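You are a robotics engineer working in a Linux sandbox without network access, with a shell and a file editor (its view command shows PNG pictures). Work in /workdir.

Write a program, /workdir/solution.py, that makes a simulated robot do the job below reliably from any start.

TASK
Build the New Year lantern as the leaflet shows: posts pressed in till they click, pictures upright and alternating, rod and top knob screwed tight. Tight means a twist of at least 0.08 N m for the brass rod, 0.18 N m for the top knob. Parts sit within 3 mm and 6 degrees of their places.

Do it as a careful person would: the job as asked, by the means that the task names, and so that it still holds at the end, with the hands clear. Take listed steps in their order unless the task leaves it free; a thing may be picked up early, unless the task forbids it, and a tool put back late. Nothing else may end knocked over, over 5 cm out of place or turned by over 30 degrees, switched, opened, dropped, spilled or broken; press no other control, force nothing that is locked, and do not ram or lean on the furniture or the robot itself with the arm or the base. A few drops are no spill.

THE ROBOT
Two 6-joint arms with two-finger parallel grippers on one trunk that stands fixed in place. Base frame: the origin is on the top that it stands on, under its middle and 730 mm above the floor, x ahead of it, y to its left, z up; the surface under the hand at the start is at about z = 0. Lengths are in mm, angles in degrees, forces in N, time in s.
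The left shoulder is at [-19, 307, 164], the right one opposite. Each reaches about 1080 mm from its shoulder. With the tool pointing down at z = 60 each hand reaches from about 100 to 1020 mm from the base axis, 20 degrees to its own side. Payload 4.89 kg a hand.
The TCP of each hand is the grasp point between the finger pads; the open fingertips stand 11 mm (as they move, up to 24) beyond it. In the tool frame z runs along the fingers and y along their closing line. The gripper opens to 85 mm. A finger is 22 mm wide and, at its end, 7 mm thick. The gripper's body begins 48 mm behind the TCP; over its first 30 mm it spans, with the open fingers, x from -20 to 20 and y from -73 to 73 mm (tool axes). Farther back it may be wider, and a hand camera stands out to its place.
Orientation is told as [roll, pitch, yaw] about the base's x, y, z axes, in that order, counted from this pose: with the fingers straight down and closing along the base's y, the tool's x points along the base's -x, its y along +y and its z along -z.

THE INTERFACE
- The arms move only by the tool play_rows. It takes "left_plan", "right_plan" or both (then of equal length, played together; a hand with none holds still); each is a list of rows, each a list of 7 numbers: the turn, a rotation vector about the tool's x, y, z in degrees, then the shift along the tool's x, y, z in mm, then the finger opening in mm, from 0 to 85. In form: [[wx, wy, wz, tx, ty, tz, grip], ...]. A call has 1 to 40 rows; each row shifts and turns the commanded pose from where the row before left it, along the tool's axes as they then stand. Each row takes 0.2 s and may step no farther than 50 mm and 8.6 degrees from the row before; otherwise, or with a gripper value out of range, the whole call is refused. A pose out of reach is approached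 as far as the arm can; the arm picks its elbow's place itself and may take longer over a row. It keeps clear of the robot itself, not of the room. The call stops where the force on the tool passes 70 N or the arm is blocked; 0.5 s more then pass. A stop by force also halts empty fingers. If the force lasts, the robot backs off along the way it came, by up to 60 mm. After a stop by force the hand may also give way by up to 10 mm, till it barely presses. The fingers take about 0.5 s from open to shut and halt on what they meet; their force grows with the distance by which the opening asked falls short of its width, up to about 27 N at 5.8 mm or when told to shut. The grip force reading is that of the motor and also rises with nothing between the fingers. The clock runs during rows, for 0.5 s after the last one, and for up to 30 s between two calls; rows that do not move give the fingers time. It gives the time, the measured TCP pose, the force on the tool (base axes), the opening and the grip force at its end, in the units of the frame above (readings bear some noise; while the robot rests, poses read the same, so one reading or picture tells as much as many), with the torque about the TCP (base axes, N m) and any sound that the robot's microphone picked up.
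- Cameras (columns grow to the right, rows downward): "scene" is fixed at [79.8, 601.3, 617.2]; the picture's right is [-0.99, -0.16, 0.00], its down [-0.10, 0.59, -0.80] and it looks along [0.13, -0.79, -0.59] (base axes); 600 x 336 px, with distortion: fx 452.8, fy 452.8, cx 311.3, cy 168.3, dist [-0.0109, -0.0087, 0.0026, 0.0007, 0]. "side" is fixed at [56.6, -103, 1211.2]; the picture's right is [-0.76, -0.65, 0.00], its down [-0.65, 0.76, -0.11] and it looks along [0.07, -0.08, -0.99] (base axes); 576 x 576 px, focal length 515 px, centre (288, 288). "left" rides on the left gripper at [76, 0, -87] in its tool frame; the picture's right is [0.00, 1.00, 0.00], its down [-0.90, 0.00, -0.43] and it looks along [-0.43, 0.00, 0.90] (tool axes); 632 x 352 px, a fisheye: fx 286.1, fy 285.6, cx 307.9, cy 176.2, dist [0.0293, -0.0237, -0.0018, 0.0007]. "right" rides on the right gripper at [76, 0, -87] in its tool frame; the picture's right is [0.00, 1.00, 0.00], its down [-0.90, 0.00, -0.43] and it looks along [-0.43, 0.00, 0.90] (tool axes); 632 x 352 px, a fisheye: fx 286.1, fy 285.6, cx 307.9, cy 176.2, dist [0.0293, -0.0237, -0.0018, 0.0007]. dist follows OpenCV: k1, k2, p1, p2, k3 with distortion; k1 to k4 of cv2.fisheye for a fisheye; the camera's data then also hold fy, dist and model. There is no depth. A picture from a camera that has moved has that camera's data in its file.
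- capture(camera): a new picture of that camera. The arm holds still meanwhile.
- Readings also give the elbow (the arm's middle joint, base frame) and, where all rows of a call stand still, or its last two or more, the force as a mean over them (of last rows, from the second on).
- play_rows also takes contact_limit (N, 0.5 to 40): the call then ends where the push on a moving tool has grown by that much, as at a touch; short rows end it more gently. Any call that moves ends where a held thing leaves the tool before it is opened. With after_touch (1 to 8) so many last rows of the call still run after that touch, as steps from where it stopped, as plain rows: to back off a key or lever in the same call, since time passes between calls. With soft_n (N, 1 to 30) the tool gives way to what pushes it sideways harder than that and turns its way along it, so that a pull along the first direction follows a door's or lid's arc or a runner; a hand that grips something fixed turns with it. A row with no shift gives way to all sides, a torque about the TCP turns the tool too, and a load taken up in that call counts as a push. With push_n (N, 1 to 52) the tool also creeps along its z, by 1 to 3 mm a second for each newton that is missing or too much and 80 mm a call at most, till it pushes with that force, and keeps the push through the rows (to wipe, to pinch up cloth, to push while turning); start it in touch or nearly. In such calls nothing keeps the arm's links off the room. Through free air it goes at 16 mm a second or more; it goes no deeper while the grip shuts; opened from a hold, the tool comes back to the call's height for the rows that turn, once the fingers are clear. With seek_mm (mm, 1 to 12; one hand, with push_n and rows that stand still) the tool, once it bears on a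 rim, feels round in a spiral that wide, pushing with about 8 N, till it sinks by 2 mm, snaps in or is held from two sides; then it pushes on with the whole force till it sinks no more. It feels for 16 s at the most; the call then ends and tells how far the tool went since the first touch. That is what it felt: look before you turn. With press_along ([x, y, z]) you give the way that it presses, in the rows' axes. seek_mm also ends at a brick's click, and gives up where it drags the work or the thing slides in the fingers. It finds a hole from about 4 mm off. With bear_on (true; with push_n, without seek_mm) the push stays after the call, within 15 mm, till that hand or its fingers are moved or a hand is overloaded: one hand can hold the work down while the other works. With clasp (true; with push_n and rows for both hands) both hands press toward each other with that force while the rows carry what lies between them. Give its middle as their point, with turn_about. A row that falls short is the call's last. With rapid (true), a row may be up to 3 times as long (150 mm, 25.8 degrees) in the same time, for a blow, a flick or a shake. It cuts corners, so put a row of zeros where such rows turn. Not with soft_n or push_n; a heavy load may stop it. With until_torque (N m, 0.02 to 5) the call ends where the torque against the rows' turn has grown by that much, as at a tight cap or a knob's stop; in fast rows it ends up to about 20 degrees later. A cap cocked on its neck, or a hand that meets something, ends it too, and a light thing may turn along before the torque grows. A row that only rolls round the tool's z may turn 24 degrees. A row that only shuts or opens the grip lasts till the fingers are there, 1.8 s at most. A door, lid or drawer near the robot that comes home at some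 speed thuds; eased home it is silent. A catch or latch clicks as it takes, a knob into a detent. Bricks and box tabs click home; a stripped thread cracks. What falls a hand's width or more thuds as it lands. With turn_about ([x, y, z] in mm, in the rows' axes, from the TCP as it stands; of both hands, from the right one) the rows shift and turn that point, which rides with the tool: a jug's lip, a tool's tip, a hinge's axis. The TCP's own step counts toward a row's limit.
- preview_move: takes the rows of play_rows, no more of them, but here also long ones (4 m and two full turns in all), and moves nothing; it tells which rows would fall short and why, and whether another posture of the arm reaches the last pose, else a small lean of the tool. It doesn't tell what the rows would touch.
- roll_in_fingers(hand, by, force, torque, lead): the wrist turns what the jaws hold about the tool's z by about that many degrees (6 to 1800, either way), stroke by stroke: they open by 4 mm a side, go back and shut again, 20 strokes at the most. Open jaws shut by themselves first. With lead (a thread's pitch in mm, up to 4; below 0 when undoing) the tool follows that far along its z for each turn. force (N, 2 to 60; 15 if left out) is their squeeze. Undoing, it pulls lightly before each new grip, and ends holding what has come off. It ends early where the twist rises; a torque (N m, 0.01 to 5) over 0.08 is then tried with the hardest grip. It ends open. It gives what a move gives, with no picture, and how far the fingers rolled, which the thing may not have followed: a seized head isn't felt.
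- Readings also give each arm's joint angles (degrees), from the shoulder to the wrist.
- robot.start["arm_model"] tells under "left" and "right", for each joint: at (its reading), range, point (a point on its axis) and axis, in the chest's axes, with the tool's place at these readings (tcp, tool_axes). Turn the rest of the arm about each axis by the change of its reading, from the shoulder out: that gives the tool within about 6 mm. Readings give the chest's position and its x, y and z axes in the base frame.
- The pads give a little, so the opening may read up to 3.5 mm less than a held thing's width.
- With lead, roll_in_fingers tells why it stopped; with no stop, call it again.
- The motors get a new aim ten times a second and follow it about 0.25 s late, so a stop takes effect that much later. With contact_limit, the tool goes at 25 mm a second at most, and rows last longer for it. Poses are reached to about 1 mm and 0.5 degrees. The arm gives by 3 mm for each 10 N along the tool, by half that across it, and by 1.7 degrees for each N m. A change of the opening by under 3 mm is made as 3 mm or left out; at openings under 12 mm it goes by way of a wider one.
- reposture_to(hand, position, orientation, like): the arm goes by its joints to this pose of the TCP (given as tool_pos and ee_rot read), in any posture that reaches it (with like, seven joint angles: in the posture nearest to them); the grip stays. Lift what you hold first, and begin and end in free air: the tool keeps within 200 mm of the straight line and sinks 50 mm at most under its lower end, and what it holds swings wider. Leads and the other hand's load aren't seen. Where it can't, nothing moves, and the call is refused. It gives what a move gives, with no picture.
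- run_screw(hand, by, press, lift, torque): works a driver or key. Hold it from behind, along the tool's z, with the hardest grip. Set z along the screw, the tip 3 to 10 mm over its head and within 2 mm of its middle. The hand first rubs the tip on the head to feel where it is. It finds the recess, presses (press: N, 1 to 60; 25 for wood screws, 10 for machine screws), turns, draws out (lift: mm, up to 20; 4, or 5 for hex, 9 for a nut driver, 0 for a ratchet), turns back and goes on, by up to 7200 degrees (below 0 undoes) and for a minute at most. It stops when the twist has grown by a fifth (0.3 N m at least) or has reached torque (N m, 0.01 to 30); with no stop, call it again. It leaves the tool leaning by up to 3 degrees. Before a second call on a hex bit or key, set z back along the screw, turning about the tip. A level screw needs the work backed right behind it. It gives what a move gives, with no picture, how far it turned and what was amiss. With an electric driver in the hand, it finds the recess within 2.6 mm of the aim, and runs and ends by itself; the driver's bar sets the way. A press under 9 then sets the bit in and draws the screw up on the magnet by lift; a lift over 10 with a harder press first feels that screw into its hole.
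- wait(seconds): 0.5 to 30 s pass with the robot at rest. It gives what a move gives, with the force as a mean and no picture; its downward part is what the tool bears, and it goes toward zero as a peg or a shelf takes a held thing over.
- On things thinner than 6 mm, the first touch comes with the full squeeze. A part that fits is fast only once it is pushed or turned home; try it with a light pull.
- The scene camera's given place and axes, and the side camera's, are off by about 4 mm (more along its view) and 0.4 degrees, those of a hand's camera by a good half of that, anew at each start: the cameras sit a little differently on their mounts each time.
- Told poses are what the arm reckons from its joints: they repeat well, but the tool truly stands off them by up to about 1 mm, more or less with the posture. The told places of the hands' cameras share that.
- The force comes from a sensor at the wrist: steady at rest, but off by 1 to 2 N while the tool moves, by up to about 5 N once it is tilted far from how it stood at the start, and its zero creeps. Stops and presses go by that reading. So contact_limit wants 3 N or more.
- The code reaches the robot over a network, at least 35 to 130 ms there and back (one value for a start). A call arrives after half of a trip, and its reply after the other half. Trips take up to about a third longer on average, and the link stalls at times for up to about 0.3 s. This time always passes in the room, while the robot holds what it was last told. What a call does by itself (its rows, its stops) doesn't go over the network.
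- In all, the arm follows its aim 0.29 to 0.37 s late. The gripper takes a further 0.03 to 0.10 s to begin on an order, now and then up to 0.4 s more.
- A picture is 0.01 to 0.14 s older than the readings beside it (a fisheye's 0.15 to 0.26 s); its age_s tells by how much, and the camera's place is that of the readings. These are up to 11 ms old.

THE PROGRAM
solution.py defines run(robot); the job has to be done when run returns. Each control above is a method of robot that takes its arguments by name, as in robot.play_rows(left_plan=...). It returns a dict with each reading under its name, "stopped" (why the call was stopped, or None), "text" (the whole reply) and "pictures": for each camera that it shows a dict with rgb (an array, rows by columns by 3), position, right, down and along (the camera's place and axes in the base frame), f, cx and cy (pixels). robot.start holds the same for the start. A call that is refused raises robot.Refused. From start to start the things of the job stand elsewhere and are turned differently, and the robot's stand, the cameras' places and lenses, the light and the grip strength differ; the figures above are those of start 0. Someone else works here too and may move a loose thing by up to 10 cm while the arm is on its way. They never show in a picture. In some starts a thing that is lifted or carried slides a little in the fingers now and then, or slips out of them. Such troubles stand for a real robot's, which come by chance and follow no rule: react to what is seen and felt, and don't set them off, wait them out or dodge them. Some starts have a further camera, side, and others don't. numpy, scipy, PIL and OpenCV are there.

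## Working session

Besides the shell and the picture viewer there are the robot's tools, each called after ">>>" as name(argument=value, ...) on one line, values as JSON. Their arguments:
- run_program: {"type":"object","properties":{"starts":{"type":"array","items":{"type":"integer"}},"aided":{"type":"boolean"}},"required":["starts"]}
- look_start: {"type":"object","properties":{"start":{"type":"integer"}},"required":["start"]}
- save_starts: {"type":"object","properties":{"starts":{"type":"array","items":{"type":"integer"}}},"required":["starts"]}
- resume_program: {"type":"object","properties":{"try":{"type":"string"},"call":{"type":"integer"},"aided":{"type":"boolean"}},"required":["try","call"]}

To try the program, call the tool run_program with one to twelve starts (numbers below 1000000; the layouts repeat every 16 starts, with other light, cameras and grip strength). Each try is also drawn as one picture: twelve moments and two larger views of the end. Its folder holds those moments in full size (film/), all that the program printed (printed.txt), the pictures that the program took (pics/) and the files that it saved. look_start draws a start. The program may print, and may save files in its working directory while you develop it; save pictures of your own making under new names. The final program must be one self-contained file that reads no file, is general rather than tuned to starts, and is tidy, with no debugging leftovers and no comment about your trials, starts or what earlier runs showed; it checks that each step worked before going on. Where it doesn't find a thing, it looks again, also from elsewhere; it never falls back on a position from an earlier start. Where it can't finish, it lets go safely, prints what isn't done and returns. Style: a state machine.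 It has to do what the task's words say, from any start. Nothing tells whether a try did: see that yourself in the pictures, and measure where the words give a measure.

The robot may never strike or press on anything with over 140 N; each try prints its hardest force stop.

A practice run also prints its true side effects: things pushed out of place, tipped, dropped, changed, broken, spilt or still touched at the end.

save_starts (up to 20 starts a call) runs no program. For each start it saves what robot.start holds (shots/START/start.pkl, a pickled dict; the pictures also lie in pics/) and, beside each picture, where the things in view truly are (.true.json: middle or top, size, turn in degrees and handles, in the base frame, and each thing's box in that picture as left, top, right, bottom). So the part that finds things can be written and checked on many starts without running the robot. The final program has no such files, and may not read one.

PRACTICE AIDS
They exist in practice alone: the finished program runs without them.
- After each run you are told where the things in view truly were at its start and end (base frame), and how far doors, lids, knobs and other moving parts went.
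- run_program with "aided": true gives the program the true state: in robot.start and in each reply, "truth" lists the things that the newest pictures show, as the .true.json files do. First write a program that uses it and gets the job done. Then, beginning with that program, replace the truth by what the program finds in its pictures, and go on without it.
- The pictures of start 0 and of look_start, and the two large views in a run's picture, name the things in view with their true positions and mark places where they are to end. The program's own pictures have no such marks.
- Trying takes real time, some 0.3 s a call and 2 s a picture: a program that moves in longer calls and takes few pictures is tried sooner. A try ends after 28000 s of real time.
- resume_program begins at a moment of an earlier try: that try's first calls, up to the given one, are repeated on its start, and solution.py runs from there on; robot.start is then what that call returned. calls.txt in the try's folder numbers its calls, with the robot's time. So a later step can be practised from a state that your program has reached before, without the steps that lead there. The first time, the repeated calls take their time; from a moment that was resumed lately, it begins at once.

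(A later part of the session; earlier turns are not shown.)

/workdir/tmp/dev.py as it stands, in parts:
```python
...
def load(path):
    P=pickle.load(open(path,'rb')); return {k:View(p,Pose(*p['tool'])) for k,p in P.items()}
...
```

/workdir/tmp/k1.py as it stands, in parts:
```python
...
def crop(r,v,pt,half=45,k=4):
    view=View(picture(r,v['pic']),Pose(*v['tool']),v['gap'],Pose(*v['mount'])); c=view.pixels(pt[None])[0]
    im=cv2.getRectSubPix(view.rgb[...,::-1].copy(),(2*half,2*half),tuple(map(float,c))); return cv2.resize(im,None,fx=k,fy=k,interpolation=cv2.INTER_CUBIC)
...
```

```bash
cd /workdir && cat src/g_plan.py
```

```text
# ---------------------------------------------------------------- choosing grips

PAD = np.array([(x, 0, z) for x in np.linspace(-11, 11, 12) for z in np.linspace(-36, 0, 19)])
ANY_YAW = [flat((0, 0), yaw) for yaw in range(0, 360, 15)]
ANY_LEAN = (0, 15, -15, 30, -30, 45, -45, -60)
SIDE_LEANS = (45, -45, 60, -60, 30, -30, 0)
TOW_LEANS = (0, -25, 25, -40, 40, -50, 50)
COMFORT = vec(7, 14, 12)
BACK_OFF = 55.0
SHOVES = (45, 85, 125)
# The rack's slots are open at their ends, so a pane can only turn the rack on the spot or pull it along its length.
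PANE_STEPS = (flat((0, 16)), flat((0, -16)), flat((0, 0), 10), flat((0, 0), -10))
ALL_STEPS = (*PANE_STEPS, flat((16, 0)), flat((-16, 0)))


def lengthwise(kind, *heights):
    """Places along a part that lies, named by their heights on it when it stands."""
    return [flat((kind.height / 2 - z, 0), yaw) for z in heights for yaw in (0, 180)]


def crosswise(*ys):
    return [flat((0, y), yaw) for y in ys for yaw in (-90, 90)]


# How to take a part that rests so: its width there, the heights between which the pads lie, the places and leans
# of the hand, and how much wider than the part the fingers open.
Hold = collections.namedtuple("Hold", "kinds width low top places leans spare rest", defaults=[Pose()])
HOLDS = [
    Hold([BASE], 8, 27.5, 37, ANY_YAW, ANY_LEAN, 26),
    Hold([ROD], 14, 118, 155, ANY_YAW, ANY_LEAN[:-1], 18),
    Hold([RING], 58, 1.5, 10, ANY_YAW, (-60, -66, -54, 0, 30, -30), 18),
    Hold([TUBE], 55, 32, 70, ANY_YAW, (-60, -66, -54, 45, 55, 0, 25, -25, -42), 20),
    Hold([POST], 14, 68, 101, ANY_YAW, ANY_LEAN[:-1], 14),
    Hold([CROWN], 34.6, 1.5, 10, [side_place(k) @ turned for k in range(6) for turned in ANY_YAW[::12]],
         (-33, 33, -42, 42, -24, 24), 14),
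    Hold(PANES, 4, 105, 126, ANY_YAW[::12], (-20, 20, -28, 28, -36, 36, -45, 45), 11),
    Hold([ROOF], 33, 44.5, 56, ANY_YAW, ANY_LEAN, 20),
    Hold([JADE], 30, 1.5, 10, ANY_YAW, ANY_LEAN, 20),
    Hold([KNOB], 28, 2, 16, ANY_YAW, ANY_LEAN, 20),
    Hold([STAND], 78, 3, 20, crosswise(-74, 74), TOW_LEANS, 7),
    Hold([RACK], 62, 10, 30, crosswise(-72, -36, 0, 36, 72), TOW_LEANS, 16)]
FALLEN_HOLDS = [
    Hold([ROD], 14, 1.2, 10, lengthwise(ROD, 95), SIDE_LEANS, 14, ROD.lying),
    Hold([TUBE], 55, 15.5, 32, lengthwise(TUBE, 45), SIDE_LEANS, 20, TUBE.lying),
    Hold([POST], 14, 1.2, 10, lengthwise(POST, 84, 55, 28), SIDE_LEANS, 14, POST.lying),
    Hold([KNOB], 28, 2, 18, lengthwise(KNOB, 18, 8), SIDE_LEANS, 20, KNOB.lying),
    Hold(PANES, 52, 0.5, 4, lengthwise(BLOSSOM, 95, 63, 118), SIDE_LEANS, 14, BLOSSOM.lying),
    Hold(PANES, 4, 36, 52, lengthwise(BLOSSOM, 105, 70), SIDE_LEANS, 14, ON_EDGE)]

Grip = collections.namedtuple("Grip", "tool width opening cost")
Move = collections.namedtuple("Move", "grip goal way_in way_out merit")
Tow = collections.namedtuple("Tow", "handle grip way_in path")
Shove = collections.namedtuple("Shove", "tool way_in stroke way_out")


def tow_path(start, steps, linked, lack):
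    """A short chain of linked poses, made of these steps, to one that lacks nothing; or None."""
    queue, seen = [(0, 0, 0, [start], None)], {(0, 0, 0)}
    while queue and len(seen) < 3000:
        *_, cost, path, last = heapq.heappop(queue)
        for step in steps:
            pose = path[-1] @ step
            cell = tuple(np.rint(vec((pose.p - start.p)[:2], wrap(pose.yaw - start.yaw)) / 10))
            fresh = cell not in seen
            seen.add(cell)
            if fresh and linked(path[-1], pose):
                spent, left = cost + (1 if step is last else 3), lack(pose)
                if left <= 0:
                    return path + [pose]
                heapq.heappush(queue, (spent + left / 10, len(seen), spent, path + [pose], step))
    return None


def pinch(place, low, top, lean, width):
    """The tool pose whose pads reach down to low and have the place in the middle of what they touch below top."""
    axes = tool_axes(place.yaw, lean)
    pad = (PAD + fingertip(width) * UP) @ axes.T
    floor = pad[:, 2].min()
    touching = pad[pad[:, 2] < floor + top - low]
    return Pose(vec(place.p[:2] - touching[:, :2].mean(0), low - floor), axes)


def symmetries(kind):
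    return ANY_YAW[::len(ANY_YAW) // kind.fold] if kind.fold else ANY_YAW


@functools.cache
def upright_grips(kind):
    """The ways to take a part that stands upright, as tool poses in its own frame."""
    return [Grip(pinch(place, hold.low, hold.top, lean, hold.width), hold.width, hold.width + hold.spare, 0.04 * rank)
            for hold in HOLDS if kind in hold.kinds for place in hold.places for rank, lean in enumerate(hold.leans)]


@functools.cache
def fallen_grips(kind):
    """The same for a part that has fallen over."""
    grips = []
    for hold in (hold for hold in FALLEN_HOLDS if kind in hold.kinds):
        for (spot, place), (rank, lean) in itertools.product(enumerate(hold.places), enumerate(hold.leans)):
            tool = hold.rest.inverse() @ pinch(place, hold.low, hold.top, lean, hold.width)
            if solid_gaps(placed(tool, HAND_BODY), kind.blocks).min() > 3:
                grips += [Grip(turned @ tool, hold.width, hold.width + hold.spare, 0.04 * rank + 0.12 * (spot // 2))
                          for turned in symmetries(kind)]
    return grips


@functools.cache
def pokes():
    """Tool poses, leaning every way, whose shut fingertips just touch the table at the origin."""
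    tips = hand_balls(0)[len(HAND_BODY):]
    leans = [vec(0, 0, 0)] + [lean * heading(towards) for lean in (20, 40, 58) for towards in range(0, 360, 20)]
    tools = [Pose(R=turn(lean) @ tool_axes(yaw)) for lean in leans for yaw in range(0, 360, 45)]
    return [tool - vec(tool((fingertip(0) - 6) * UP)[:2], (tool(tips[:, :3])[:, 2] - tips[:, 3]).min())
            for tool in tools]


def from_above(tool, grip):
    """Whether the hand points down, with its fingers about level and clear of the table."""
    if tool.R[2, 2] > -0.3 or abs(tool.R[2, 1]) > 0.5:
        return False
    corner = vec(-11, -grip.opening / 2 - 7) @ np.abs(tool.R[2, :2]) + fingertip(grip.width) * tool.R[2, 2]
    return tool.p[2] + corner > 0.2


def grips_on(thing):
    pose, kind = thing.pose, thing.kind
    grips = upright_grips(kind) * (pose.tilt < 75) + fallen_grips(kind) * (pose.tilt > 15)
    return [grip for grip in grips if from_above(pose @ grip.tool, grip)]


def pose_key(pose):
    return np.rint(np.append(pose.p, 100 * pose.R) + 0.123).astype(int).tobytes()


def alike(a, b):
    return norm(a.p - b.p) < 25 and np.trace(a.R.T @ b.R) > 2.94


class Planner:
    """Chooses how to take a thing so that it can also be put where it has to go."""

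    def __init__(self, arm, world):
        self.arm, self.world = arm, world
        self.failed = []

    def judge(self, opening, ignore):
        """A function that tells how comfortably the hand gets through some tool poses; below 0 it doesn't."""
        room, known = self.world.room(opening, ignore=ignore), {}
        low, high = self.world.swing_range(self.arm.joints[0], ignore)

        def comfort(tool):
            key = pose_key(tool)
            if key not in known:
                q = joints_for(tool)
                barred = q is None or not low < q[0] < high or any(alike(tool, bad) for bad in self.failed)
                known[key] = -1.0 if barred else float(np.min((room(q) - (0.5, 2, 0)) / COMFORT))
            return known[key]

        def merit(tools):
            values = []
            for tool in tools:
                values.append(min(comfort(tool), 2.0))
                if values[-1] < 0:
                    return -1.0
            return min(*values, 1.0) + 0.15 * np.mean(values)

        return merit

    @staticmethod
    def way(tool, merit, up):
        """The merit of going straight up from the tool pose and of the better way to back off, and that way."""
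        straight = [tool + z * UP for z in np.linspace(5, up, 2 + int(up / 45))]
        if joints_for(tool - 4 * UP) is None or merit(straight) < 0:
            return -1.0, UP
        return max(((merit(straight + [tool + along * s for s in (BACK_OFF / 2, BACK_OFF)]), along)
                    for along in (UP, -tool.R[:, 2])), key=lambda pair: pair[0])

    def lift(self, thing):
        """How far a thing has to go straight up to come free of what it stands in or on."""
        points, solids = np.vstack([thing.points, thing.pose.p]), self.world.known(self.world.group(thing))
        under = footprint_gaps(points, solids, nearest=False) < 0
        return 20 + (solids[:, 8] - points[:, 2:])[under].max(initial=0)

    def judges(self, thing, grips):
        return {opening: self.judge(opening, self.world.group(thing)) for opening in {grip.opening for grip in grips}}

    def placings(self, thing, goals, rise, upright, grips):
        """The moves that bring the thing, once held, down from rise above one of the goals; the best first."""
        judges, known, moves = self.judges(thing, grips), {}, []
        for grip, goal in itertools.product(grips, goals):
            tool, merit = goal @ grip.tool, judges[grip.opening]
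            if not from_above(tool, grip) or upright and tool.R[2, 2] > -0.999:
                continue
            key = (grip.opening, pose_key(tool))
            if key not in known:
                value, way_out = self.way(tool, merit, rise)
                if upright and value >= 0:
                    rolled = [Pose(tool.p + 5 * UP, yawed(angle) @ tool.R) for angle in range(-100, 101, 20)]
                    value = min(value, merit(rolled))
                known[key] = (value - abs(joints_for(tool + 5 * UP)[6]) / 1200, way_out) if value >= 0 else None
            if known[key]:
                moves.append(Move(grip, goal, UP, known[key][1], max(0.0, known[key][0])))
        return sorted(moves, key=lambda move: -move.merit)

    def takings(self, thing):
        """The grips by which the thing can be lifted, each with its merit and the way to come at it."""
        grips, pose, lift = grips_on(thing), thing.pose, self.lift(thing)
        judges = self.judges(thing, grips)
        takings = [(grip, *self.way(pose @ grip.tool, judges[grip.opening], lift)) for grip in grips]
        return [taking for taking in takings if taking[1] >= 0]

    def access(self, thing, other, pose):
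        """The merit of the best way to lift a thing, were some loose thing at this pose; below 0 there is none."""
        start = other.pose
        other.put(pose)
        merits = [merit for _, merit, _ in self.takings(thing)]
        other.put(start)
        return max(merits, default=-1.0)

    def moves(self, thing, goals, rise, upright=False):
        """The moves that lift the thing and bring it down from rise above one of the goals; the best first."""
        if thing is self.arm.held:
            return self.placings(thing, goals, rise, upright, [self.arm.grip._replace(tool=thing.seat.inverse())])
        takings, moves = {grip: (merit, way_in) for grip, merit, way_in in self.takings(thing)}, []
        for move in self.placings(thing, goals, rise, upright, list(takings)):
            taking, way_in = takings[move.grip]
            merit = 0.7 * min(taking, move.merit) + 0.15 * (taking + move.merit)
            moves.append(move._replace(way_in=way_in, merit=merit * (1 - move.grip.cost)))
        return sorted(moves, key=lambda move: -move.merit)

    def reaches(self, tool, opening):
        """Whether there is a plain route from where the arm is to this tool pose."""
        return find_route(self.arm.joints, joints_for(tool), self.world.room(opening), tries=0) is not None

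    def passable(self, thing, moves, rise):
        """The best of the moves for which there are routes to the thing and with it to the goal, or None."""
        held, lift, rejected = thing is self.arm.held, self.lift(thing), []
        for move in moves:
            taking, giving = thing.pose @ move.grip.tool, move.goal @ move.grip.tool
            if len(rejected) > 24:
                break
            if any(alike(tool, bad) for bad in rejected for tool in (taking, giving)):
                continue
            room = self.world.room_holding(thing, move.grip.tool.inverse(), move.grip.width)
            lifted = self.arm.joints if held else joints_for(taking + lift * UP)
            if not held and not self.reaches(taking + BACK_OFF * move.way_in, move.grip.opening):
                rejected.append(taking)
            elif find_route(lifted, joints_for(giving + rise * UP), room, tries=0) is None:
                rejected.append(giving)
            else:
                return move
        return None

    def shove(self, thing, wanted):
        """How the shut fingertips push a thing over the table so that the wanted one is better taken, or None."""
        pose, points, group = thing.pose, thing.points, self.world.group(thing)
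        middle, others, pushes = pose(thing.kind.middle), self.world.solids(group), []
        for way, length in itertools.product(map(heading, range(0, 360, 20)), SHOVES):
            gaps = [point_gaps(points + along * way, others).min() for along in np.arange(0, length + 16, 10)]
            if min(gaps) > min(gaps[0], 3) - 3:
                gain = self.access(wanted, thing, pose + length * way) + min(gaps[-1], 60) / 100 - length / 200
                pushes.append((gain, way, length))
        coming, pushing = self.judge(0, ()), self.judge(0, group)
        for _, way, length in sorted(pushes, key=lambda push: -push[0]):
            behind = middle * (1, 1, 0) + (((points - middle) @ way).min() - 18) * way + max(1.0, middle[2] - 9) * UP
            stroke, options = (length + 9) * way, []
            for tool in (poke + behind for poke in pokes()):
                merit, way_in = self.way(tool, coming, 10)
                if merit >= 0:
                    end, way_out = self.way(tool + stroke, pushing, 10)
                    merit = min(merit, end, pushing([tool + share * stroke for share in (0.25, 0.5, 0.75)]))
                if merit >= 0:
                    options.append((merit - 0.2 * tool.R[2, 2], Shove(tool, way_in, stroke, way_out)))
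            for _, shove in sorted(options, key=lambda option: -option[0])[:6]:
                if self.reaches(shove.tool + BACK_OFF * shove.way_in, 0):
                    return shove
        return None

    def tow(self, holder, handles, lack, table_edge, ignore=()):
        """How to slide a holder by one of the handles to a pose that lacks nothing, were some things out of the way.

        Where no one grip gets it there, this is the first leg of the way. None where there is no way.
        """
        start, group, opening = holder.pose, self.world.group(holder), upright_grips(handles[0].kind)[0].opening
        steps = ALL_STEPS if holder in handles else PANE_STEPS
        others = np.vstack([self.world.solids([*group, *ignore]), solid((0, 0), 0, 62), solid(ARM_BASE, 0, 85),
                            solid((300, table_edge - 470), 0, 0, (600, 500))])
        others = others[footprint_gaps(start.p[None], others, nearest=False)[0] < 420]
        rim = holder.kind.skin[holder.kind.skin[:, 2] == 0]
        least = min(6.0, footprint_gaps(start(rim), others).min() - 1)
        towing = self.judge(opening, [*group, *ignore])
        riders = np.vstack([holder.kind.blocks] + [rider.solids(rider.seat) for rider in group[1:]])

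        def clear(_, pose):
            return footprint_gaps(pose(rim), others).min() >= least

        def holds(tow, pose):
            tool = pose @ start.inverse() @ tow.handle.pose @ tow.grip.tool
            return (towing([tool, tool + BACK_OFF * UP]) >= 0 and
                    solid_gaps(arm_balls(chain(joints_for(tool))[0]), solids_at(pose, riders)).min() > 2)

        def path_by(tows):
            linked = lambda a, b: clear(a, b) and any(holds(tow, b) and holds(tow, a) for tow in tows)
            return tow_path(start, steps, linked, lack)

        def reached(tow):
            return ignore or self.reaches(tow.handle.pose @ tow.grip.tool + BACK_OFF * tow.way_in, opening)

        def leg(tow, path):
            return tow._replace(path=list(itertools.takewhile(functools.partial(holds, tow), path)))

        free, rated = tow_path(start, steps, clear, lack), []
        for handle in handles if free else ():
            taking = self.judge(opening, [handle, *ignore])
            for grip in grips_on(handle):
                merit, way_in = self.way(handle.pose @ grip.tool, taking, 10)
                tow = Tow(handle, grip, way_in, None)
                rated.append((merit, merit + holds(tow, free[-1]) - norm(handle.pose.p - start.p) / 400, tow))
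        takeable = [tow for merit, _, tow in sorted(rated, key=lambda entry: -entry[1]) if merit >= 0]
        for tow in filter(reached, takeable[:10 if steps is PANE_STEPS else 3]):
            path = path_by([tow])
            if path:
                return tow._replace(path=path)
        path = takeable and steps is ALL_STEPS and path_by([tow for *_, tow in rated])
        legs = sorted((leg(tow, path) for tow in takeable if path), key=lambda tow: -len(tow.path))
        return next((tow for tow in legs if len(tow.path) > 1 and reached(tow)), None)
```

```bash
cd /workdir && cat src/f_eye.py; ls runs/039_start111; ls runs/039_start111/pics/*.png | tr '\n' ' ' | sed 's#runs/039_start111/pics/##g'
```

```text
# ---------------------------------------------------------------- looking

TABLE_SPOTS = np.array([(x, y, 20) for x in range(-60, 700, 40) for y in range(-1100, 320, 40)], float)
HULL_STEP, HULL_LEVELS = 20.0, vec(12, 35, 65, 100, 140, 185, 235, 290)
GOOD_FIT = 0.45

# A fitted pose, the share of the outline that lies on edges there, the share of the body that has the right colour,
# and whether that is enough to believe it.
Sighting = collections.namedtuple("Sighting", "pose on_edges tone good")


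def convincing(kind, on_edges, tone):
    if kind in (RACK, STAND):
        return on_edges > 0.34
    if tone is None:
        return on_edges > GOOD_FIT
    return tone > 0.1 and on_edges > max(0.15 if kind is POST else 0.3, 0.62 - 0.55 * tone)


def likeness(views, points, colour, blockers):
    """The share of the points that have this colour in the views, or None where they are out of sight."""
    shares = vec([], *[sample(view.colours, view.pixels(points))[in_sight(view, points, blockers)] @ colour
                       for view in views])
    return float(np.minimum(shares, 1).mean()) if len(shares) > 3 else None


def upright_lead(views, thing, blockers):
    """How much more a pane or a post looks right way round at its pose than the other way, from -1 to 1."""
    if thing.kind is POST:
        tip, past = (likeness(views, thing.pose(points), POST.colour, blockers) for points in (PIN_TIP, PAST_FOOT))
        return (0.5 if tip is None else tip) - (0.5 if past is None else past)
    leads, weights = [0.0], [0.03]
    for view in views if thing.kind in PANES else ():
        side = thing.pose.R[:, 1] @ unit(view.camera.p - thing.pose(thing.kind.middle))
        points = thing.pose(PANE_FACE + (0, math.copysign(2, side), 0))
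        seen, heights = in_sight(view, points, blockers), PANE_FACE[:, 2]
        if abs(side) > 0.15 and seen.mean() > 0.4:
            red, green, _ = sample(view.tones, view.pixels(points)).T + 0.05
            paint_on = np.maximum(green / red - np.median((green / red)[seen]), 0)
            paint_on /= paint_on[seen].mean() + 1e-4
            top, bottom = (np.mean(vec(paint_on[seen & end], [0.4] * 20)) for end in (heights > 92, heights < 34))
            leads.append(np.clip(1.5 * (top - bottom), -1, 1))
            weights.append(abs(side) * seen.mean() ** 2)
    return float(np.average(leads, weights=weights))


def sight(view, camera, spots, blockers):
    """How well a hand camera at this pose would see each spot, from 0 to 1."""
    rays, centres = spots - camera.p, blockers[:, :3] - camera.p
    away = np.linalg.norm(rays, axis=1)
    along = unit(rays) @ centres.T
    passing = np.sum(centres ** 2, 1) - along ** 2
    covered = np.any((passing < blockers[:, 3] ** 2) & (along > 0) & (along < away[:, None]), 1)
    return view.shows(view.pixels(spots, camera)) * ~covered * np.minimum(1, -rays[:, 2] / away * (520 / away) ** 2)


def vantages(swings, count=900):
    """Joint angles that hold the hand high over the table."""
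    draw = np.random.default_rng(0).uniform
    for _ in range(count):
        lift, bend = draw(-25, 40), draw(25, 115)
        q = vec(swings[int(draw(0, len(swings)))], lift, 0, bend, lift + bend + draw(-55, 45), draw(45, 135),
                draw(-160, 160))
        points, tool = chain(q)
        if 380 < tool.p[2] < 680 and (points[5] - ARM_BASE) @ heading(q[0]) > 130:
            yield q


def arm_bulk(q):
    return np.vstack([PEDESTAL, arm_balls(chain(q)[0])[:-5]])


def clutter_seen(views, known):
    """Solids for what stands on the table besides the known things: all that no view looks past to bare wood."""
    cells = np.dstack(np.meshgrid(*[np.arange(a, b, HULL_STEP) for a, b in zip(TABLE_LOW + 20, TABLE_HIGH + (0, 300))],
                                  indexing="ij"))
    points = np.stack([np.dstack([cells, np.full(cells.shape[:2], z)]) for z in HULL_LEVELS])
    free = np.zeros(points.shape[:3], bool)
    for view in views:
        wood = cv2.erode(((view.colours[..., 0] > 0.4) * view.open).astype(np.uint8), np.ones((5, 5), np.uint8))
        free |= sample(wood, view.pixels(points), cv2.INTER_NEAREST) > 0
    height = vec(0, HULL_LEVELS + 15)[np.cumprod(~free, 0).sum(0)]
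    ground = points[0].reshape(-1, 3)
    footprints = np.vstack([known, solid(ARM_BASE, 0, SHOULDER_SWEEP), solid((0, 0), 0, 70)])
    height[footprint_gaps(ground, footprints).reshape(height.shape) < 38] = 0
    table = np.flatnonzero(free[0][(cells[:, 0, 0] > 100) & (cells[:, 0, 0] < 520)].mean(0) > 0.4)
    edge = cells[0, table.min(), 1] - HULL_STEP
    height[:, :table.min() + 3] = 0
    labels, _ = ndimage.label(height)
    height[np.bincount(labels.ravel())[labels] < 4] = 0
    height = ndimage.maximum_filter(height, 2)[1::2, 1::2]
    centres = cells[1::2, 1::2] - HULL_STEP / 2
    solids = [solid(centres[at], height[at], 0, (HULL_STEP, HULL_STEP)) for at in zip(*np.nonzero(height))]
    return np.vstack(solids + [solid((300, edge - 500), 12, 0, (600, 500))]), edge


class Eye:
    """Takes pictures with the hand cameras, and finds and measures things in them."""

    def __init__(self, arm, world):
        self.arm, self.world = arm, world
        self.mount = CAMERA_MOUNT
        self.lens = View(arm.robot.start["pictures"]["right"], arm.tool)

    def snap(self, hand="right"):
        picture = self.arm.robot.capture(camera=hand)["pictures"][hand]
        reply = self.arm.reply
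        view = View(picture, read_tool(reply, hand), reply[hand + "_finger_gap"],
                    self.mount if hand == "right" else CAMERA_MOUNT)
        left_arm = arm_bulk(vec(reply["left_joint angles"])) * (1, -1, 1, 1)
        view.hide(np.vstack([MAST, arm_bulk(self.arm.joints), left_arm]))
        return view

    def look_round(self, count, seen, swings=None, interest=1.0):
        """Views from the high places that add most to what has been seen of the table's spots."""
        room = self.arm.room()
        least = vec(22, -math.inf if swings is not None else 10, 8)
        swings = np.arange(-120.0, 70, 10) if swings is None else swings
        places = np.array([q for q in vantages(swings) if np.all(room(q) > least)]).reshape(-1, 7)
        sights = np.array([sight(self.lens, tool_at(q) @ CAMERA_MOUNT, TABLE_SPOTS,
                                 np.vstack([self.world.fixed, arm_bulk(q)])) for q in places])
        untried, views = np.ones(len(places), bool), []
        while len(views) < count and untried.any():
            gain = (interest * np.exp(-seen) * (1 - np.exp(-sights))).sum(1)
            best = np.argmax(untried * (gain + 1e-6) / (900 + np.abs(places - self.arm.joints).max(1)))
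            way = find_route(self.arm.joints, places[best], room, tries=0)
            if way is None and abs(places[best, 0] - self.arm.joints[0]) > 5:
                untried &= places[:, 0] != places[best, 0]
            untried[best] = False
            if way is not None and self.arm.follow(way):
                views.append(self.snap())
                seen += sights[best]
        return views

    def look_at(self, point, distance, yaw=None, lean=0.0):
        """A view of the point from about this far, yaw and lean, or from as near to that as there is room."""
        room, now = self.arm.room(), self.arm.joints
        sides = (-0.9, 0.9) if self.arm.held and self.arm.held.kind.radius > 27 else (0,)
        options, turns, leans = [], range(-180, 180, 20), (0, -20, -40, 20, 40)
        for turned, leant, away, aside in itertools.product(turns, leans, (1, 1.3, 1.7), sides):
            axes = tool_axes(turned + (yaw or 0), lean + leant)
            camera = Pose(R=axes) @ CAMERA_MOUNT
            q = joints_for(Pose(point - camera.p - away * distance * camera.R @ unit(vec(aside, 0, 1)), axes))
            if q is not None:
                change = np.abs(q - now).max() / 4 if yaw is None else abs(turned)
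                options.append((change + 1.5 * abs(leant) + 100 * away, q))
        fitting = (q for _, q in sorted(options, key=lambda option: option[0]) if np.all(room(q) > (18, 6, 5))
                   and sight(self.lens, tool_at(q) @ CAMERA_MOUNT, point[None], arm_bulk(q))[0] > 0)
        for q in itertools.islice(fitting, 12):
            way = find_route(self.arm.joints, q, room, tries=0)
            if way is not None and self.arm.follow(way):
                return self.snap()
        return None

    def look_about(self, point, distance, stances=((0, 1, 0), (110, 1, -15), (220, 1, 0))):
        """Views of the point, each from a stance: a turn from where the hand is, a share of the distance, a lean."""
        yaw, way = bearing(-self.arm.tool.R[:, 0]), 1 if self.arm.joints[6] > 0 else -1
        views = [self.look_at(point, share * distance, yaw + way * turned, lean) for turned, share, lean in stances]
        return [view for view in views if view]

    def shape_of(self, members):
        """The outline function of some things together, in the frame of the first."""
        if len(members) == 1:
            return members[0].kind.outline
        seats = [members[0].pose.inverse() @ thing.pose for thing in members]
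        solids = np.vstack([thing.solids(seat) for thing, seat in zip(members, seats)])

        def shape(eye):
            outline = np.vstack([moved(seat, thing.kind.outline(seat.inverse()(eye)))
                                 for thing, seat in zip(members, seats)])
            return outline[~hidden(outline[:, :3], eye, solids)]

        return shape

    def blockers(self, members, views):
        """The solids of the other things that may hide these."""
        solids, middle = self.world.known(members), members[0].pose.p
        reach = max(norm((view.camera.p - middle)[:2]) for view in views) + 110
        return solids[footprint_gaps(middle[None], solids, nearest=False)[0] < reach]

    def sighting(self, views, members, shifts, turns, slack):
        """Fits the pose of the first of some things, near where it is thought to be, to the views."""
        thing, shape, blockers = members[0], self.shape_of(members), self.blockers(members, views)
        pose = search_outline(views, shape, thing.pose, shifts, turns, blockers)
        pose, on_edges, _ = fit_outline(views, shape, pose, slack, blockers)
        tone = likeness(views, pose(thing.kind.core), thing.kind.colour, blockers) if len(members) == 1 else None
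        return Sighting(pose, on_edges, tone, convincing(thing.kind, on_edges, tone))

    def measure(self, views, thing, shifts=disc(0), turns=(0,), slack=None):
        """Looks for a thing, with all that it holds, near where it should be; notes where it is if it is found."""
        seen = self.sighting(views, self.world.group(thing), shifts, turns, thing.slack if slack is None else slack)
        note("measure", thing, seen.pose, seen.on_edges, seen.tone, views, None, seen.good)
        if seen.good:
            thing.put(seen.pose, thing.holder)
        return seen.good

    def confirm(self, view, thing, *search, **options):
        """Measures a thing that has to be there; one that has just been searched for is believed without that."""
        believed, thing.just_found = thing.just_found, False
        if not self.measure([view], thing, *search, **options) and not believed:
            raise Missing(thing)

    def fits(self, views, members, start):
        """Sightings of some things near a rough pose: resting on the table, if that is close, and as they seem."""
        thing, kind = members[0], members[0].kind
        thing.put(kind.flipped(start) if kind is TUBE and start.tilt > 90 else start)
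        turns = range(-30, 30, 3) if kind.fold == 6 else range(-6, 7, 2)
        shifts = disc(0.45 * kind.radius, 2.5) if kind.radius > 60 else disc(8, 1.3)
        free = self.sighting(views, members, shifts, turns, vec(6, 6, 6, 6, 6, 6 * bool(kind.fold))).pose
        rest = kind.resting(free, 10)
        for variant in [rest] * bool(rest) + [free] * (not kind.resting(free)):
            thing.put(variant)
            yield self.sighting(views, members, disc(4 * (variant is rest)), (0,), thing.slack), variant is rest

    def candidates(self, views, thing, centre, reach, guesses):
        """Sightings of a thing, however it lies, within reach of the centre, with their merits; the best first."""
        kind, members, last = thing.kind, self.world.group(thing), thing.pose
        others = [other for other in self.world.things if other.pose and other not in members]
        thing.put(Pose())
        coloured = [member for member in members if member.kind not in (RACK, STAND)] or members
        colour = np.max([member.kind.colour for member in coloured], 0)
        clutter = [skin_of(vec(block[:7], 0, block[8])) for block in self.world.clutter[:-1] if last]
        backdrops = [Backdrop(view, others, clutter, colour) for view in views]
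        body = np.vstack([member.pose(member.kind.core) for member in coloured])
        if kind in (RACK, STAND) or len(members) > 1:
            drawn = [Pose()], last.yaw + vec(-28, 28) * (kind is not BASE), 0
        else:
            drawn = [Pose(), kind.lying or Pose()] + [ON_EDGE] * (kind in PANES), (0, 360), 90 if kind.lying else 15
        poses = likely_poses(backdrops, np.vstack([member.solids() for member in coloured]), *drawn, centre, reach)
        around = self.world.known(members)

        def rated(start):
            for seen, rests in self.fits(views, members, start):
                thing.put(seen.pose)
                verdict, shown = sum(backdrop.verdicts(seen.pose(body)) for backdrop in backdrops).mean(1)
                gap = point_gaps(thing.points, around).min()
                sunk = max(0, -gap - 3) * (rests or start not in guesses)
                unseen = seen.tone is None and len(members) == 1
                doubt = 0.03 * sunk + 0.2 * (gap > 10 and not rests) + 0.5 * (seen.pose.tilt > 135 or unseen)
                doubt -= 0.25 * (kind in (RACK, STAND))  # their wood hardly stands out from the table's
                lead = upright_lead(views, thing, self.blockers(members, views))
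                yield seen.on_edges + 0.8 * verdict / (shown + 0.3) + 0.3 * lead - doubt, seen

        found = sorted((pair for start in poses + guesses for pair in rated(start)), key=lambda pair: -pair[0])
        if kind.lying and kind is not TUBE:
            found += [pair for _, seen in found[:4] for pair in rated(kind.flipped(seen.pose))]
        found.sort(key=lambda pair: -pair[0])
        thing.put(last)
        note("candidates", thing, centre, reach, guesses, views, found)
        return found

    def finds(self, thing, guesses):
        """Poses of a thing that hold up from close by, with their merits: near where it was last, then anywhere."""
        kind, last, covered = thing.kind, thing.pose, np.zeros(len(TABLE_SPOTS))
        centre, views = (last(kind.middle) if last else ARM_BASE) * (1, 1, 0), []
        self.world.haunt(thing, guesses)
        for reach in (230, 450, FAR) if last else (FAR, FAR):
            thing.put(last)
            near = 0.02 + (np.linalg.norm(TABLE_SPOTS - centre, axis=1) < reach)
            views += self.look_about(centre, 380) if reach < 300 else self.look_round(5, covered, None, near)
            leads = []
            for merit, far in self.candidates(views, thing, centre, reach, guesses) if views else ():
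                apart = all(norm(far.pose(kind.middle) - other.pose(kind.middle)) > 40 for _, other in leads)
                if apart and (far.tone is None or far.tone > 0.2):
                    leads.append((merit, far))
            self.world.haunt(thing, [far.pose for _, far in leads[:3]])
            for merit, seen in leads[:2]:
                middle = seen.pose(kind.middle)
                thing.put(seen.pose)
                close = self.look_about(middle, 200 + kind.radius)
                if len(close) > 1:
                    near_by = [seen.pose] + [guess for guess in guesses if norm(guess(kind.middle) - middle) < 60]
                    merit, seen = self.candidates(close, thing, middle, 40, near_by)[0]
                if seen.good and seen.on_edges > 0.4:
                    yield merit, seen.pose

    def search(self, thing, guesses):
        """Finds a thing anew, and looks on while the best find leaves a doubt; tells whether it found it."""
        best = (0.7, None)
        for find in self.finds(thing, guesses):
            best = max(best, find, key=lambda pair: pair[0])
            if best[0] > 0.95:
                break
        thing.put(best[1])
        thing.just_found = best[1] is not None
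        return thing.just_found

    def settle_on(self, views, thing):
        """Lays a roughly placed thing on its edges in several far views."""
        members = self.world.group(thing)
        shape, blockers = self.shape_of(members), self.world.known(members)
        views = sorted((view for view in views if view.shows(view.pixels(thing.pose(thing.kind.skin))).mean() > 0.6),
                       key=lambda view: norm(view.camera.p - thing.pose.p))[:4]
        if views:
            pose = search_outline(views, shape, thing.pose, disc(18, 2), range(-10, 11, 2), blockers)
            thing.put(fit_outline(views, shape, pose, thing.slack, blockers, (3, 2))[0])

    def align(self, views, base):
        """Fits the camera's place on the hand to views of the base, which stands on the table."""
        shifts = np.vstack([disc(18, 1.5) + z * UP for z in (-10, -5, 0, 5, 10)])
        self.confirm(views[0], base, shifts, range(-8, 9, 2), slack=vec(8, 8, 6, 0, 0, 8))
        base.put(flat(base.pose.p, base.pose.yaw))
        pose, on_edges, mount = fit_outline(views, BASE.outline, base.pose, base.slack, self.blockers([base], views),
                                            (9, 9, 6, 4, 3, 2, 2), vec(3, 3, 4, 0.5, 0.5, 0.5))
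        note("calibrate", base, pose, on_edges, CAMERA_MOUNT.inverse() @ mount)
        if on_edges < GOOD_FIT:
            raise Missing(base)
        base.put(pose)
        self.mount = mount

    def calibrate(self, base):
        """Looks at the base from all round and aligns the camera; tells whether there was room for enough views."""
        self.arm.opening = 85.0
        views = self.look_about(base.pose((0, 0, BASE_TOP)), 190, (
            (0, 1, 0), (80, 1.6, 0), (160, 1, -20), (240, 1, 0), (240, 1.2, -55), (300, 1.05, 25), (40, 1.2, -50)))
        if len(views) > 1:
            self.align(views, base)
        return len(views) > 4
pics
printed.txt
solution.py
000_left.png 000_right.png 000_scene.png 000_side.png 003_left.png 005_left.png 008_left.png 012_right.png 014_right.png 016_right.png 019_right.png 022_right.png 025_right.png 028_right.png 030_right.png 033_right.png 036_right.png 045_right.png 048_right.png 050_right.png 054_right.png 056_right.png 059_right.png 061_right.png 064_right.png 067_right.png 069_right.png 071_right.png 074_right.png 076_right.png 079_right.png 081_right.png 084_right.png 091_right.png 095_right.png 110_right.png 112_right.png 119_right.png 126_right.png 130_right.png 136_right.png 145_right.png 148_right.png 156_right.png 165_right.png 167_right.png 175_right.png 182_right.png 184_right.png 192_right.png 199_right.png 201_right.png 209_right.png 217_right.png 220_right.png 227_right.png 241_right.png 243_right.png 250_right.png 259_right.png 334_right.png 339_right.png 413_right.png 417_right.png 493_right.png 498_right.png 572_right.png 576_right.png 599_right.png 601_right.png 603_right.png 605_right.png 607_right.png 610_right.png 612_right.png 614_right.png 616_right.png 618_right.png 620_right.png 622_right.png 624_right.png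 626_right.png 628_right.png 630_right.png 633_right.png 636_right.png 638_right.png 640_right.png 642_right.png 644_right.png 646_right.png 648_right.png 650_right.png 652_right.png 654_right.png 
```

```bash
cd /workdir && python - <<'E'
from PIL import Image, ImageDraw
import json
ns=[241,243,250,259,334,339,413,417,493,498,572,576]
W=Image.new('RGB',(632*3,352*4))
for i,n in enumerate(ns):
    im=Image.open(f'runs/039_start111/pics/{n:03d}_right.png').convert('RGB')
    ImageDraw.Draw(im).text((5,5),str(n),fill=(255,255,0))
    W.paste(im,(632*(i%3),352*(i//3)))
    j=json.load(open(f'runs/039_start111/pics/{n:03d}_right.json'))
    print(n,[round(x,1) for x in j['position']],[round(x,2) for x in j['along']])
W.save('tmp/a.png')
E
```

```text
241 [277.1, -396.8, 283.3] [0.37, -0.21, -0.91]
243 [122.4, -577.0, 243.9] [0.37, -0.21, -0.9]
250 [426.6, -430.9, 228.7] [0.24, -0.35, -0.9]
259 [435.2, -424.6, 228.4] [0.24, -0.35, -0.9]
334 [425.9, -430.4, 229.3] [0.24, -0.36, -0.9]
339 [435.4, -425.0, 229.6] [0.24, -0.35, -0.91]
413 [426.3, -431.1, 229.7] [0.24, -0.34, -0.91]
417 [435.6, -425.8, 229.2] [0.24, -0.34, -0.91]
493 [228.4, -552.0, 222.2] [-0.2, -0.36, -0.91]
498 [237.8, -557.6, 222.7] [-0.21, -0.36, -0.91]
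572 [227.2, -552.1, 221.3] [-0.21, -0.36, -0.91]
576 [237.5, -559.0, 221.2] [-0.21, -0.36, -0.91]
```

View /workdir/tmp/a.png

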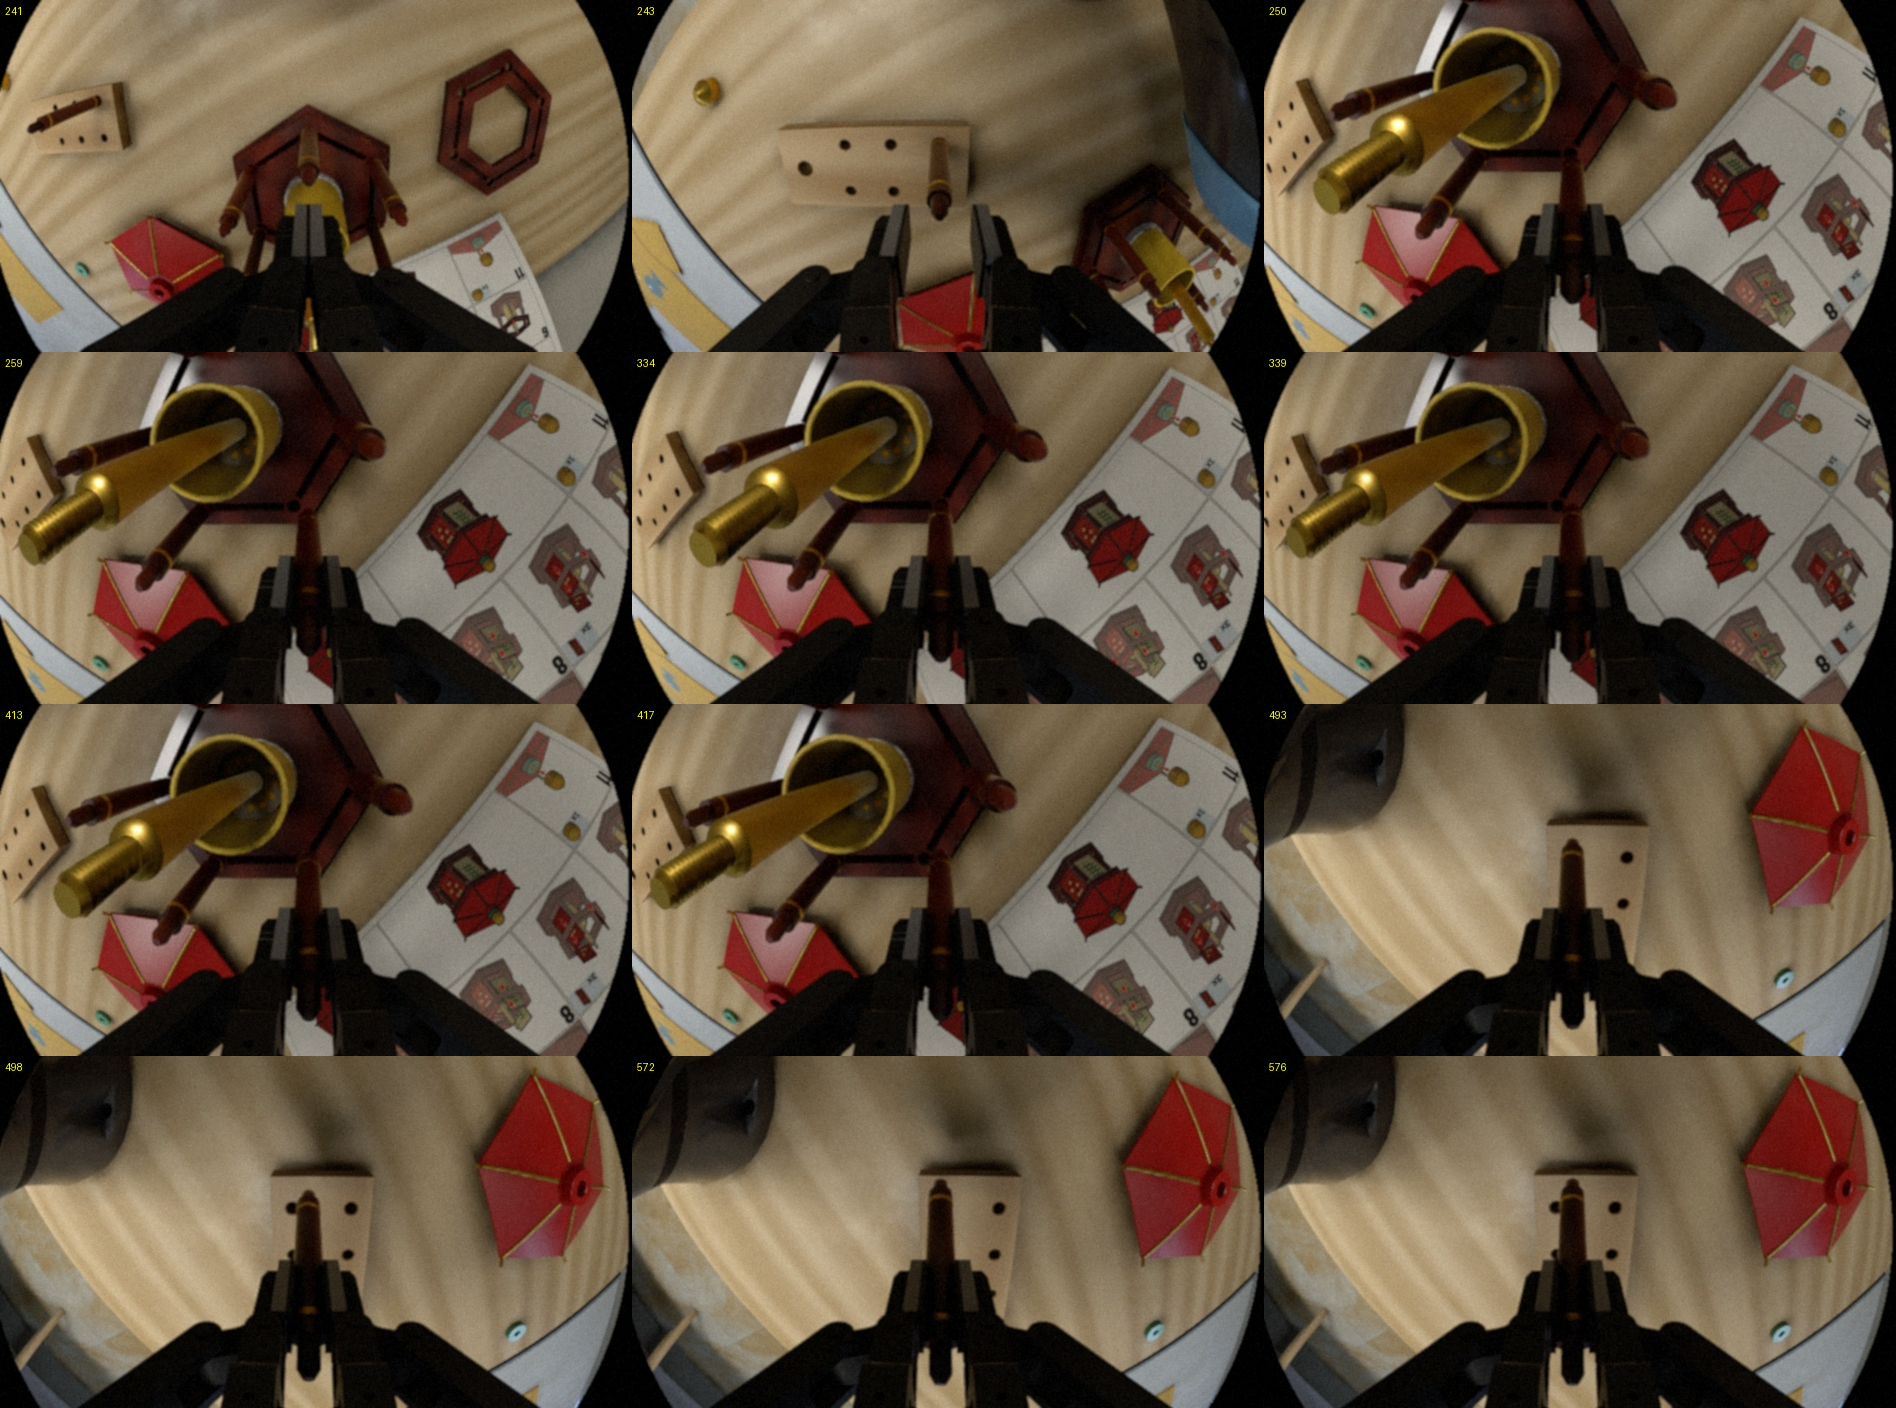

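```bash
cd /workdir && python - <<'E'
from PIL import Image, ImageDraw
import json
ns=[175,192,209,227,250,259,339,417]
W=Image.new('RGB',(480*4,720*2))
for i,n in enumerate(ns):
    im=Image.open(f'runs/039_start111/pics/{n:03d}_right.png').convert('RGB').crop((228,112,388,352)).resize((480,720),Image.LANCZOS).point(lambda v:min(255,int(255*(v/255)**0.6)))
    ImageDraw.Draw(im).text((5,5),str(n),fill=(255,255,0))
    W.paste(im,(480*(i%4),720*(i//4)))
    j=json.load(open(f'runs/039_start111/pics/{n:03d}_right.json'))
    print(n,[round(x,1) for x in j['position']],[round(x,2) for x in j['along']])
W.save('tmp/a.png')
E
cat tmp/t50.py; cat tmp/rr.py
```

```text
175 [279.5, -473.4, 229.9] [0.39, -0.18, -0.91]
192 [328.7, -364.0, 229.1] [0.39, -0.18, -0.9]
209 [395.3, -392.7, 229.8] [0.39, -0.18, -0.9]
227 [274.8, -403.7, 229.7] [0.38, -0.19, -0.9]
250 [426.6, -430.9, 228.7] [0.24, -0.35, -0.9]
259 [435.2, -424.6, 228.4] [0.24, -0.35, -0.9]
339 [435.4, -425.0, 229.6] [0.24, -0.35, -0.91]
417 [435.6, -425.8, 229.2] [0.24, -0.34, -0.91]
import sys; sys.argv=['x']
exec(open('/workdir/tmp/rr.py').read())
def jview(r,f,mount):
    j=json.load(open(f+'.json')); j['rgb']=cv2.imread(f+'.png')[...,::-1].copy()
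    cam=Pose(j['position'],Rotation.from_matrix(np.array([j['right'],j['down'],j['along']]).T).as_matrix()); tool=cam@CAMERA_MOUNT.inverse()
    return View(j,tool,85,mount)
rng=np.random.default_rng(0)
for r in ['036_start19','036_start20','036_start35','036_start40','036_start41','036_start36']:
    R=recs(r); i=next(k for k,x in enumerate(R) if x['state']=='next_step'); after=R[i]; before=[x for x in R[:i] if x['state']=='calibrate' and x['thing'] is None][-1]
    caps=[int(l.split()[0]) for l in open(rundir(r)+'/calls.txt') if 'capture' in l]; fs=sorted((f[:-4] for f in glob.glob(rundir(r)+'/pics/*.png') if '/000_' not in f),key=lambda f:int(f.split('/')[-1].split('_')[0]))[-len(caps):]
    use=[f for f,c in zip(fs,caps) if before['calls']<c<=after['calls']]; true=Pose(*after['mount']); bp=restore(after).base.pose
    out=[]
    for dz,n in ((10,7),(-10,7),(8,3),(-8,3),(8,2),(-8,2)):
        job=restore(before); off=vec(rng.normal(0,2.2,2),dz,rng.normal(0,.3,3)); m=nudged(true,off); job.eye.mount=m; job.base.put(flat(bp.p+rng.normal(0,4,3),bp.yaw+rng.normal(0,2)))
        LOG.clear()
        try:
            job.eye.align([jview(r,f,m) for f in use[:n]],job.base); e=true.inverse()@job.eye.mount; out.append(f'{dz},{n}: q{LOG[-1][3]:.2f} {np.round(e.p,1)}')
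        except Trouble as t: out.append(f'{dz},{n}: FAIL {[round(l[3],2) for l in LOG]}')
    print(r,len(use),' | '.join(out))
exec(open('/workdir/tmp/off.py').read())
import json
def rundir(r): return f'/workdir/runs/{r}' if glob.glob(f'/workdir/runs/{r}') else sorted(glob.glob(f'/workdir/runs/{r}*'))[-1]
def recs(r): return pickle.load(open(rundir(r)+'/rec.pkl','rb'))
def restore(rec):
    class F: start=pickle.load(open('/workdir/shots/2/start.pkl','rb'))
    job=Job(F); W=job.world
    e=Rotation.from_matrix(rec['tool'][1]@TOOL_DOWN).as_euler('xyz',degrees=True)
    job.arm.reply=dict(F.start,**{'right_tool_pos':rec['tool'][0],'right_ee_rot':e,'right_joint angles':rec['q'],'right_finger_gap':rec['gap']}); job.arm.aim=job.arm.tool; job.arm.opening=rec['opening']
    for t,(h,s) in zip(W.things,rec['things']):
        t.holder=None if h is None else job.arm if h=='arm' else W.things[h]; t.seat=s and Pose(*s)
        if h=='arm': job.arm.held=t
    W.clutter,W.fixed,job.table_edge=rec['clutter'],rec['fixed'],rec['edge']; job.tracks=rec.get('tracks',NO_SOLIDS); job.homes={W.things[k]:Pose(*p) for k,p in (rec['home'] or {}).items()}; job.eye.mount=Pose(*rec['mount'])
    return job
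def picture(r,n,hand='right'):
    caps=[int(l.split()[0]) for l in open(rundir(r)+'/calls.txt') if 'capture' in l]; fs=sorted((f[:-4] for f in glob.glob(rundir(r)+'/pics/*.png') if '/000_' not in f),key=lambda f:int(f.split('/')[-1].split('_')[0]))
    f=fs[len(fs)-len(caps)+caps.index(n)]; j=json.load(open(f+'.json')); j['rgb']=cv2.imread(f+'.png')[...,::-1].copy(); return j
def recview(r,rec):
    v=View(picture(r,rec['pic']),Pose(*rec['tool']),rec['gap'],Pose(*rec['mount'])); v.hide(np.vstack([MAST,arm_bulk(rec['q'])])); return v
def overlay(r,rec,scale=2,alone=None,**k):
    job=restore(rec); th=job.world.things[rec['thing']]; v=recview(r,rec)
    mem=[th] if (rec['tone'] is not None if alone is None else alone) else [m for m in job.world.group(th) if m.pose]
    return draw(v,job.eye.shape_of(mem),Pose(*rec['pose']),scale,label=f"{rec['pic']} {th.kind.name} {rec['q_edges']:.2f}",**k)
if sys.argv[0].endswith('rr.py'):
    r=sys.argv[1]; want=set(map(int,sys.argv[2:]))
    show([overlay(r,x) for x in recs(r) if x['thing'] is not None and x['pic'] in want],1600)
```

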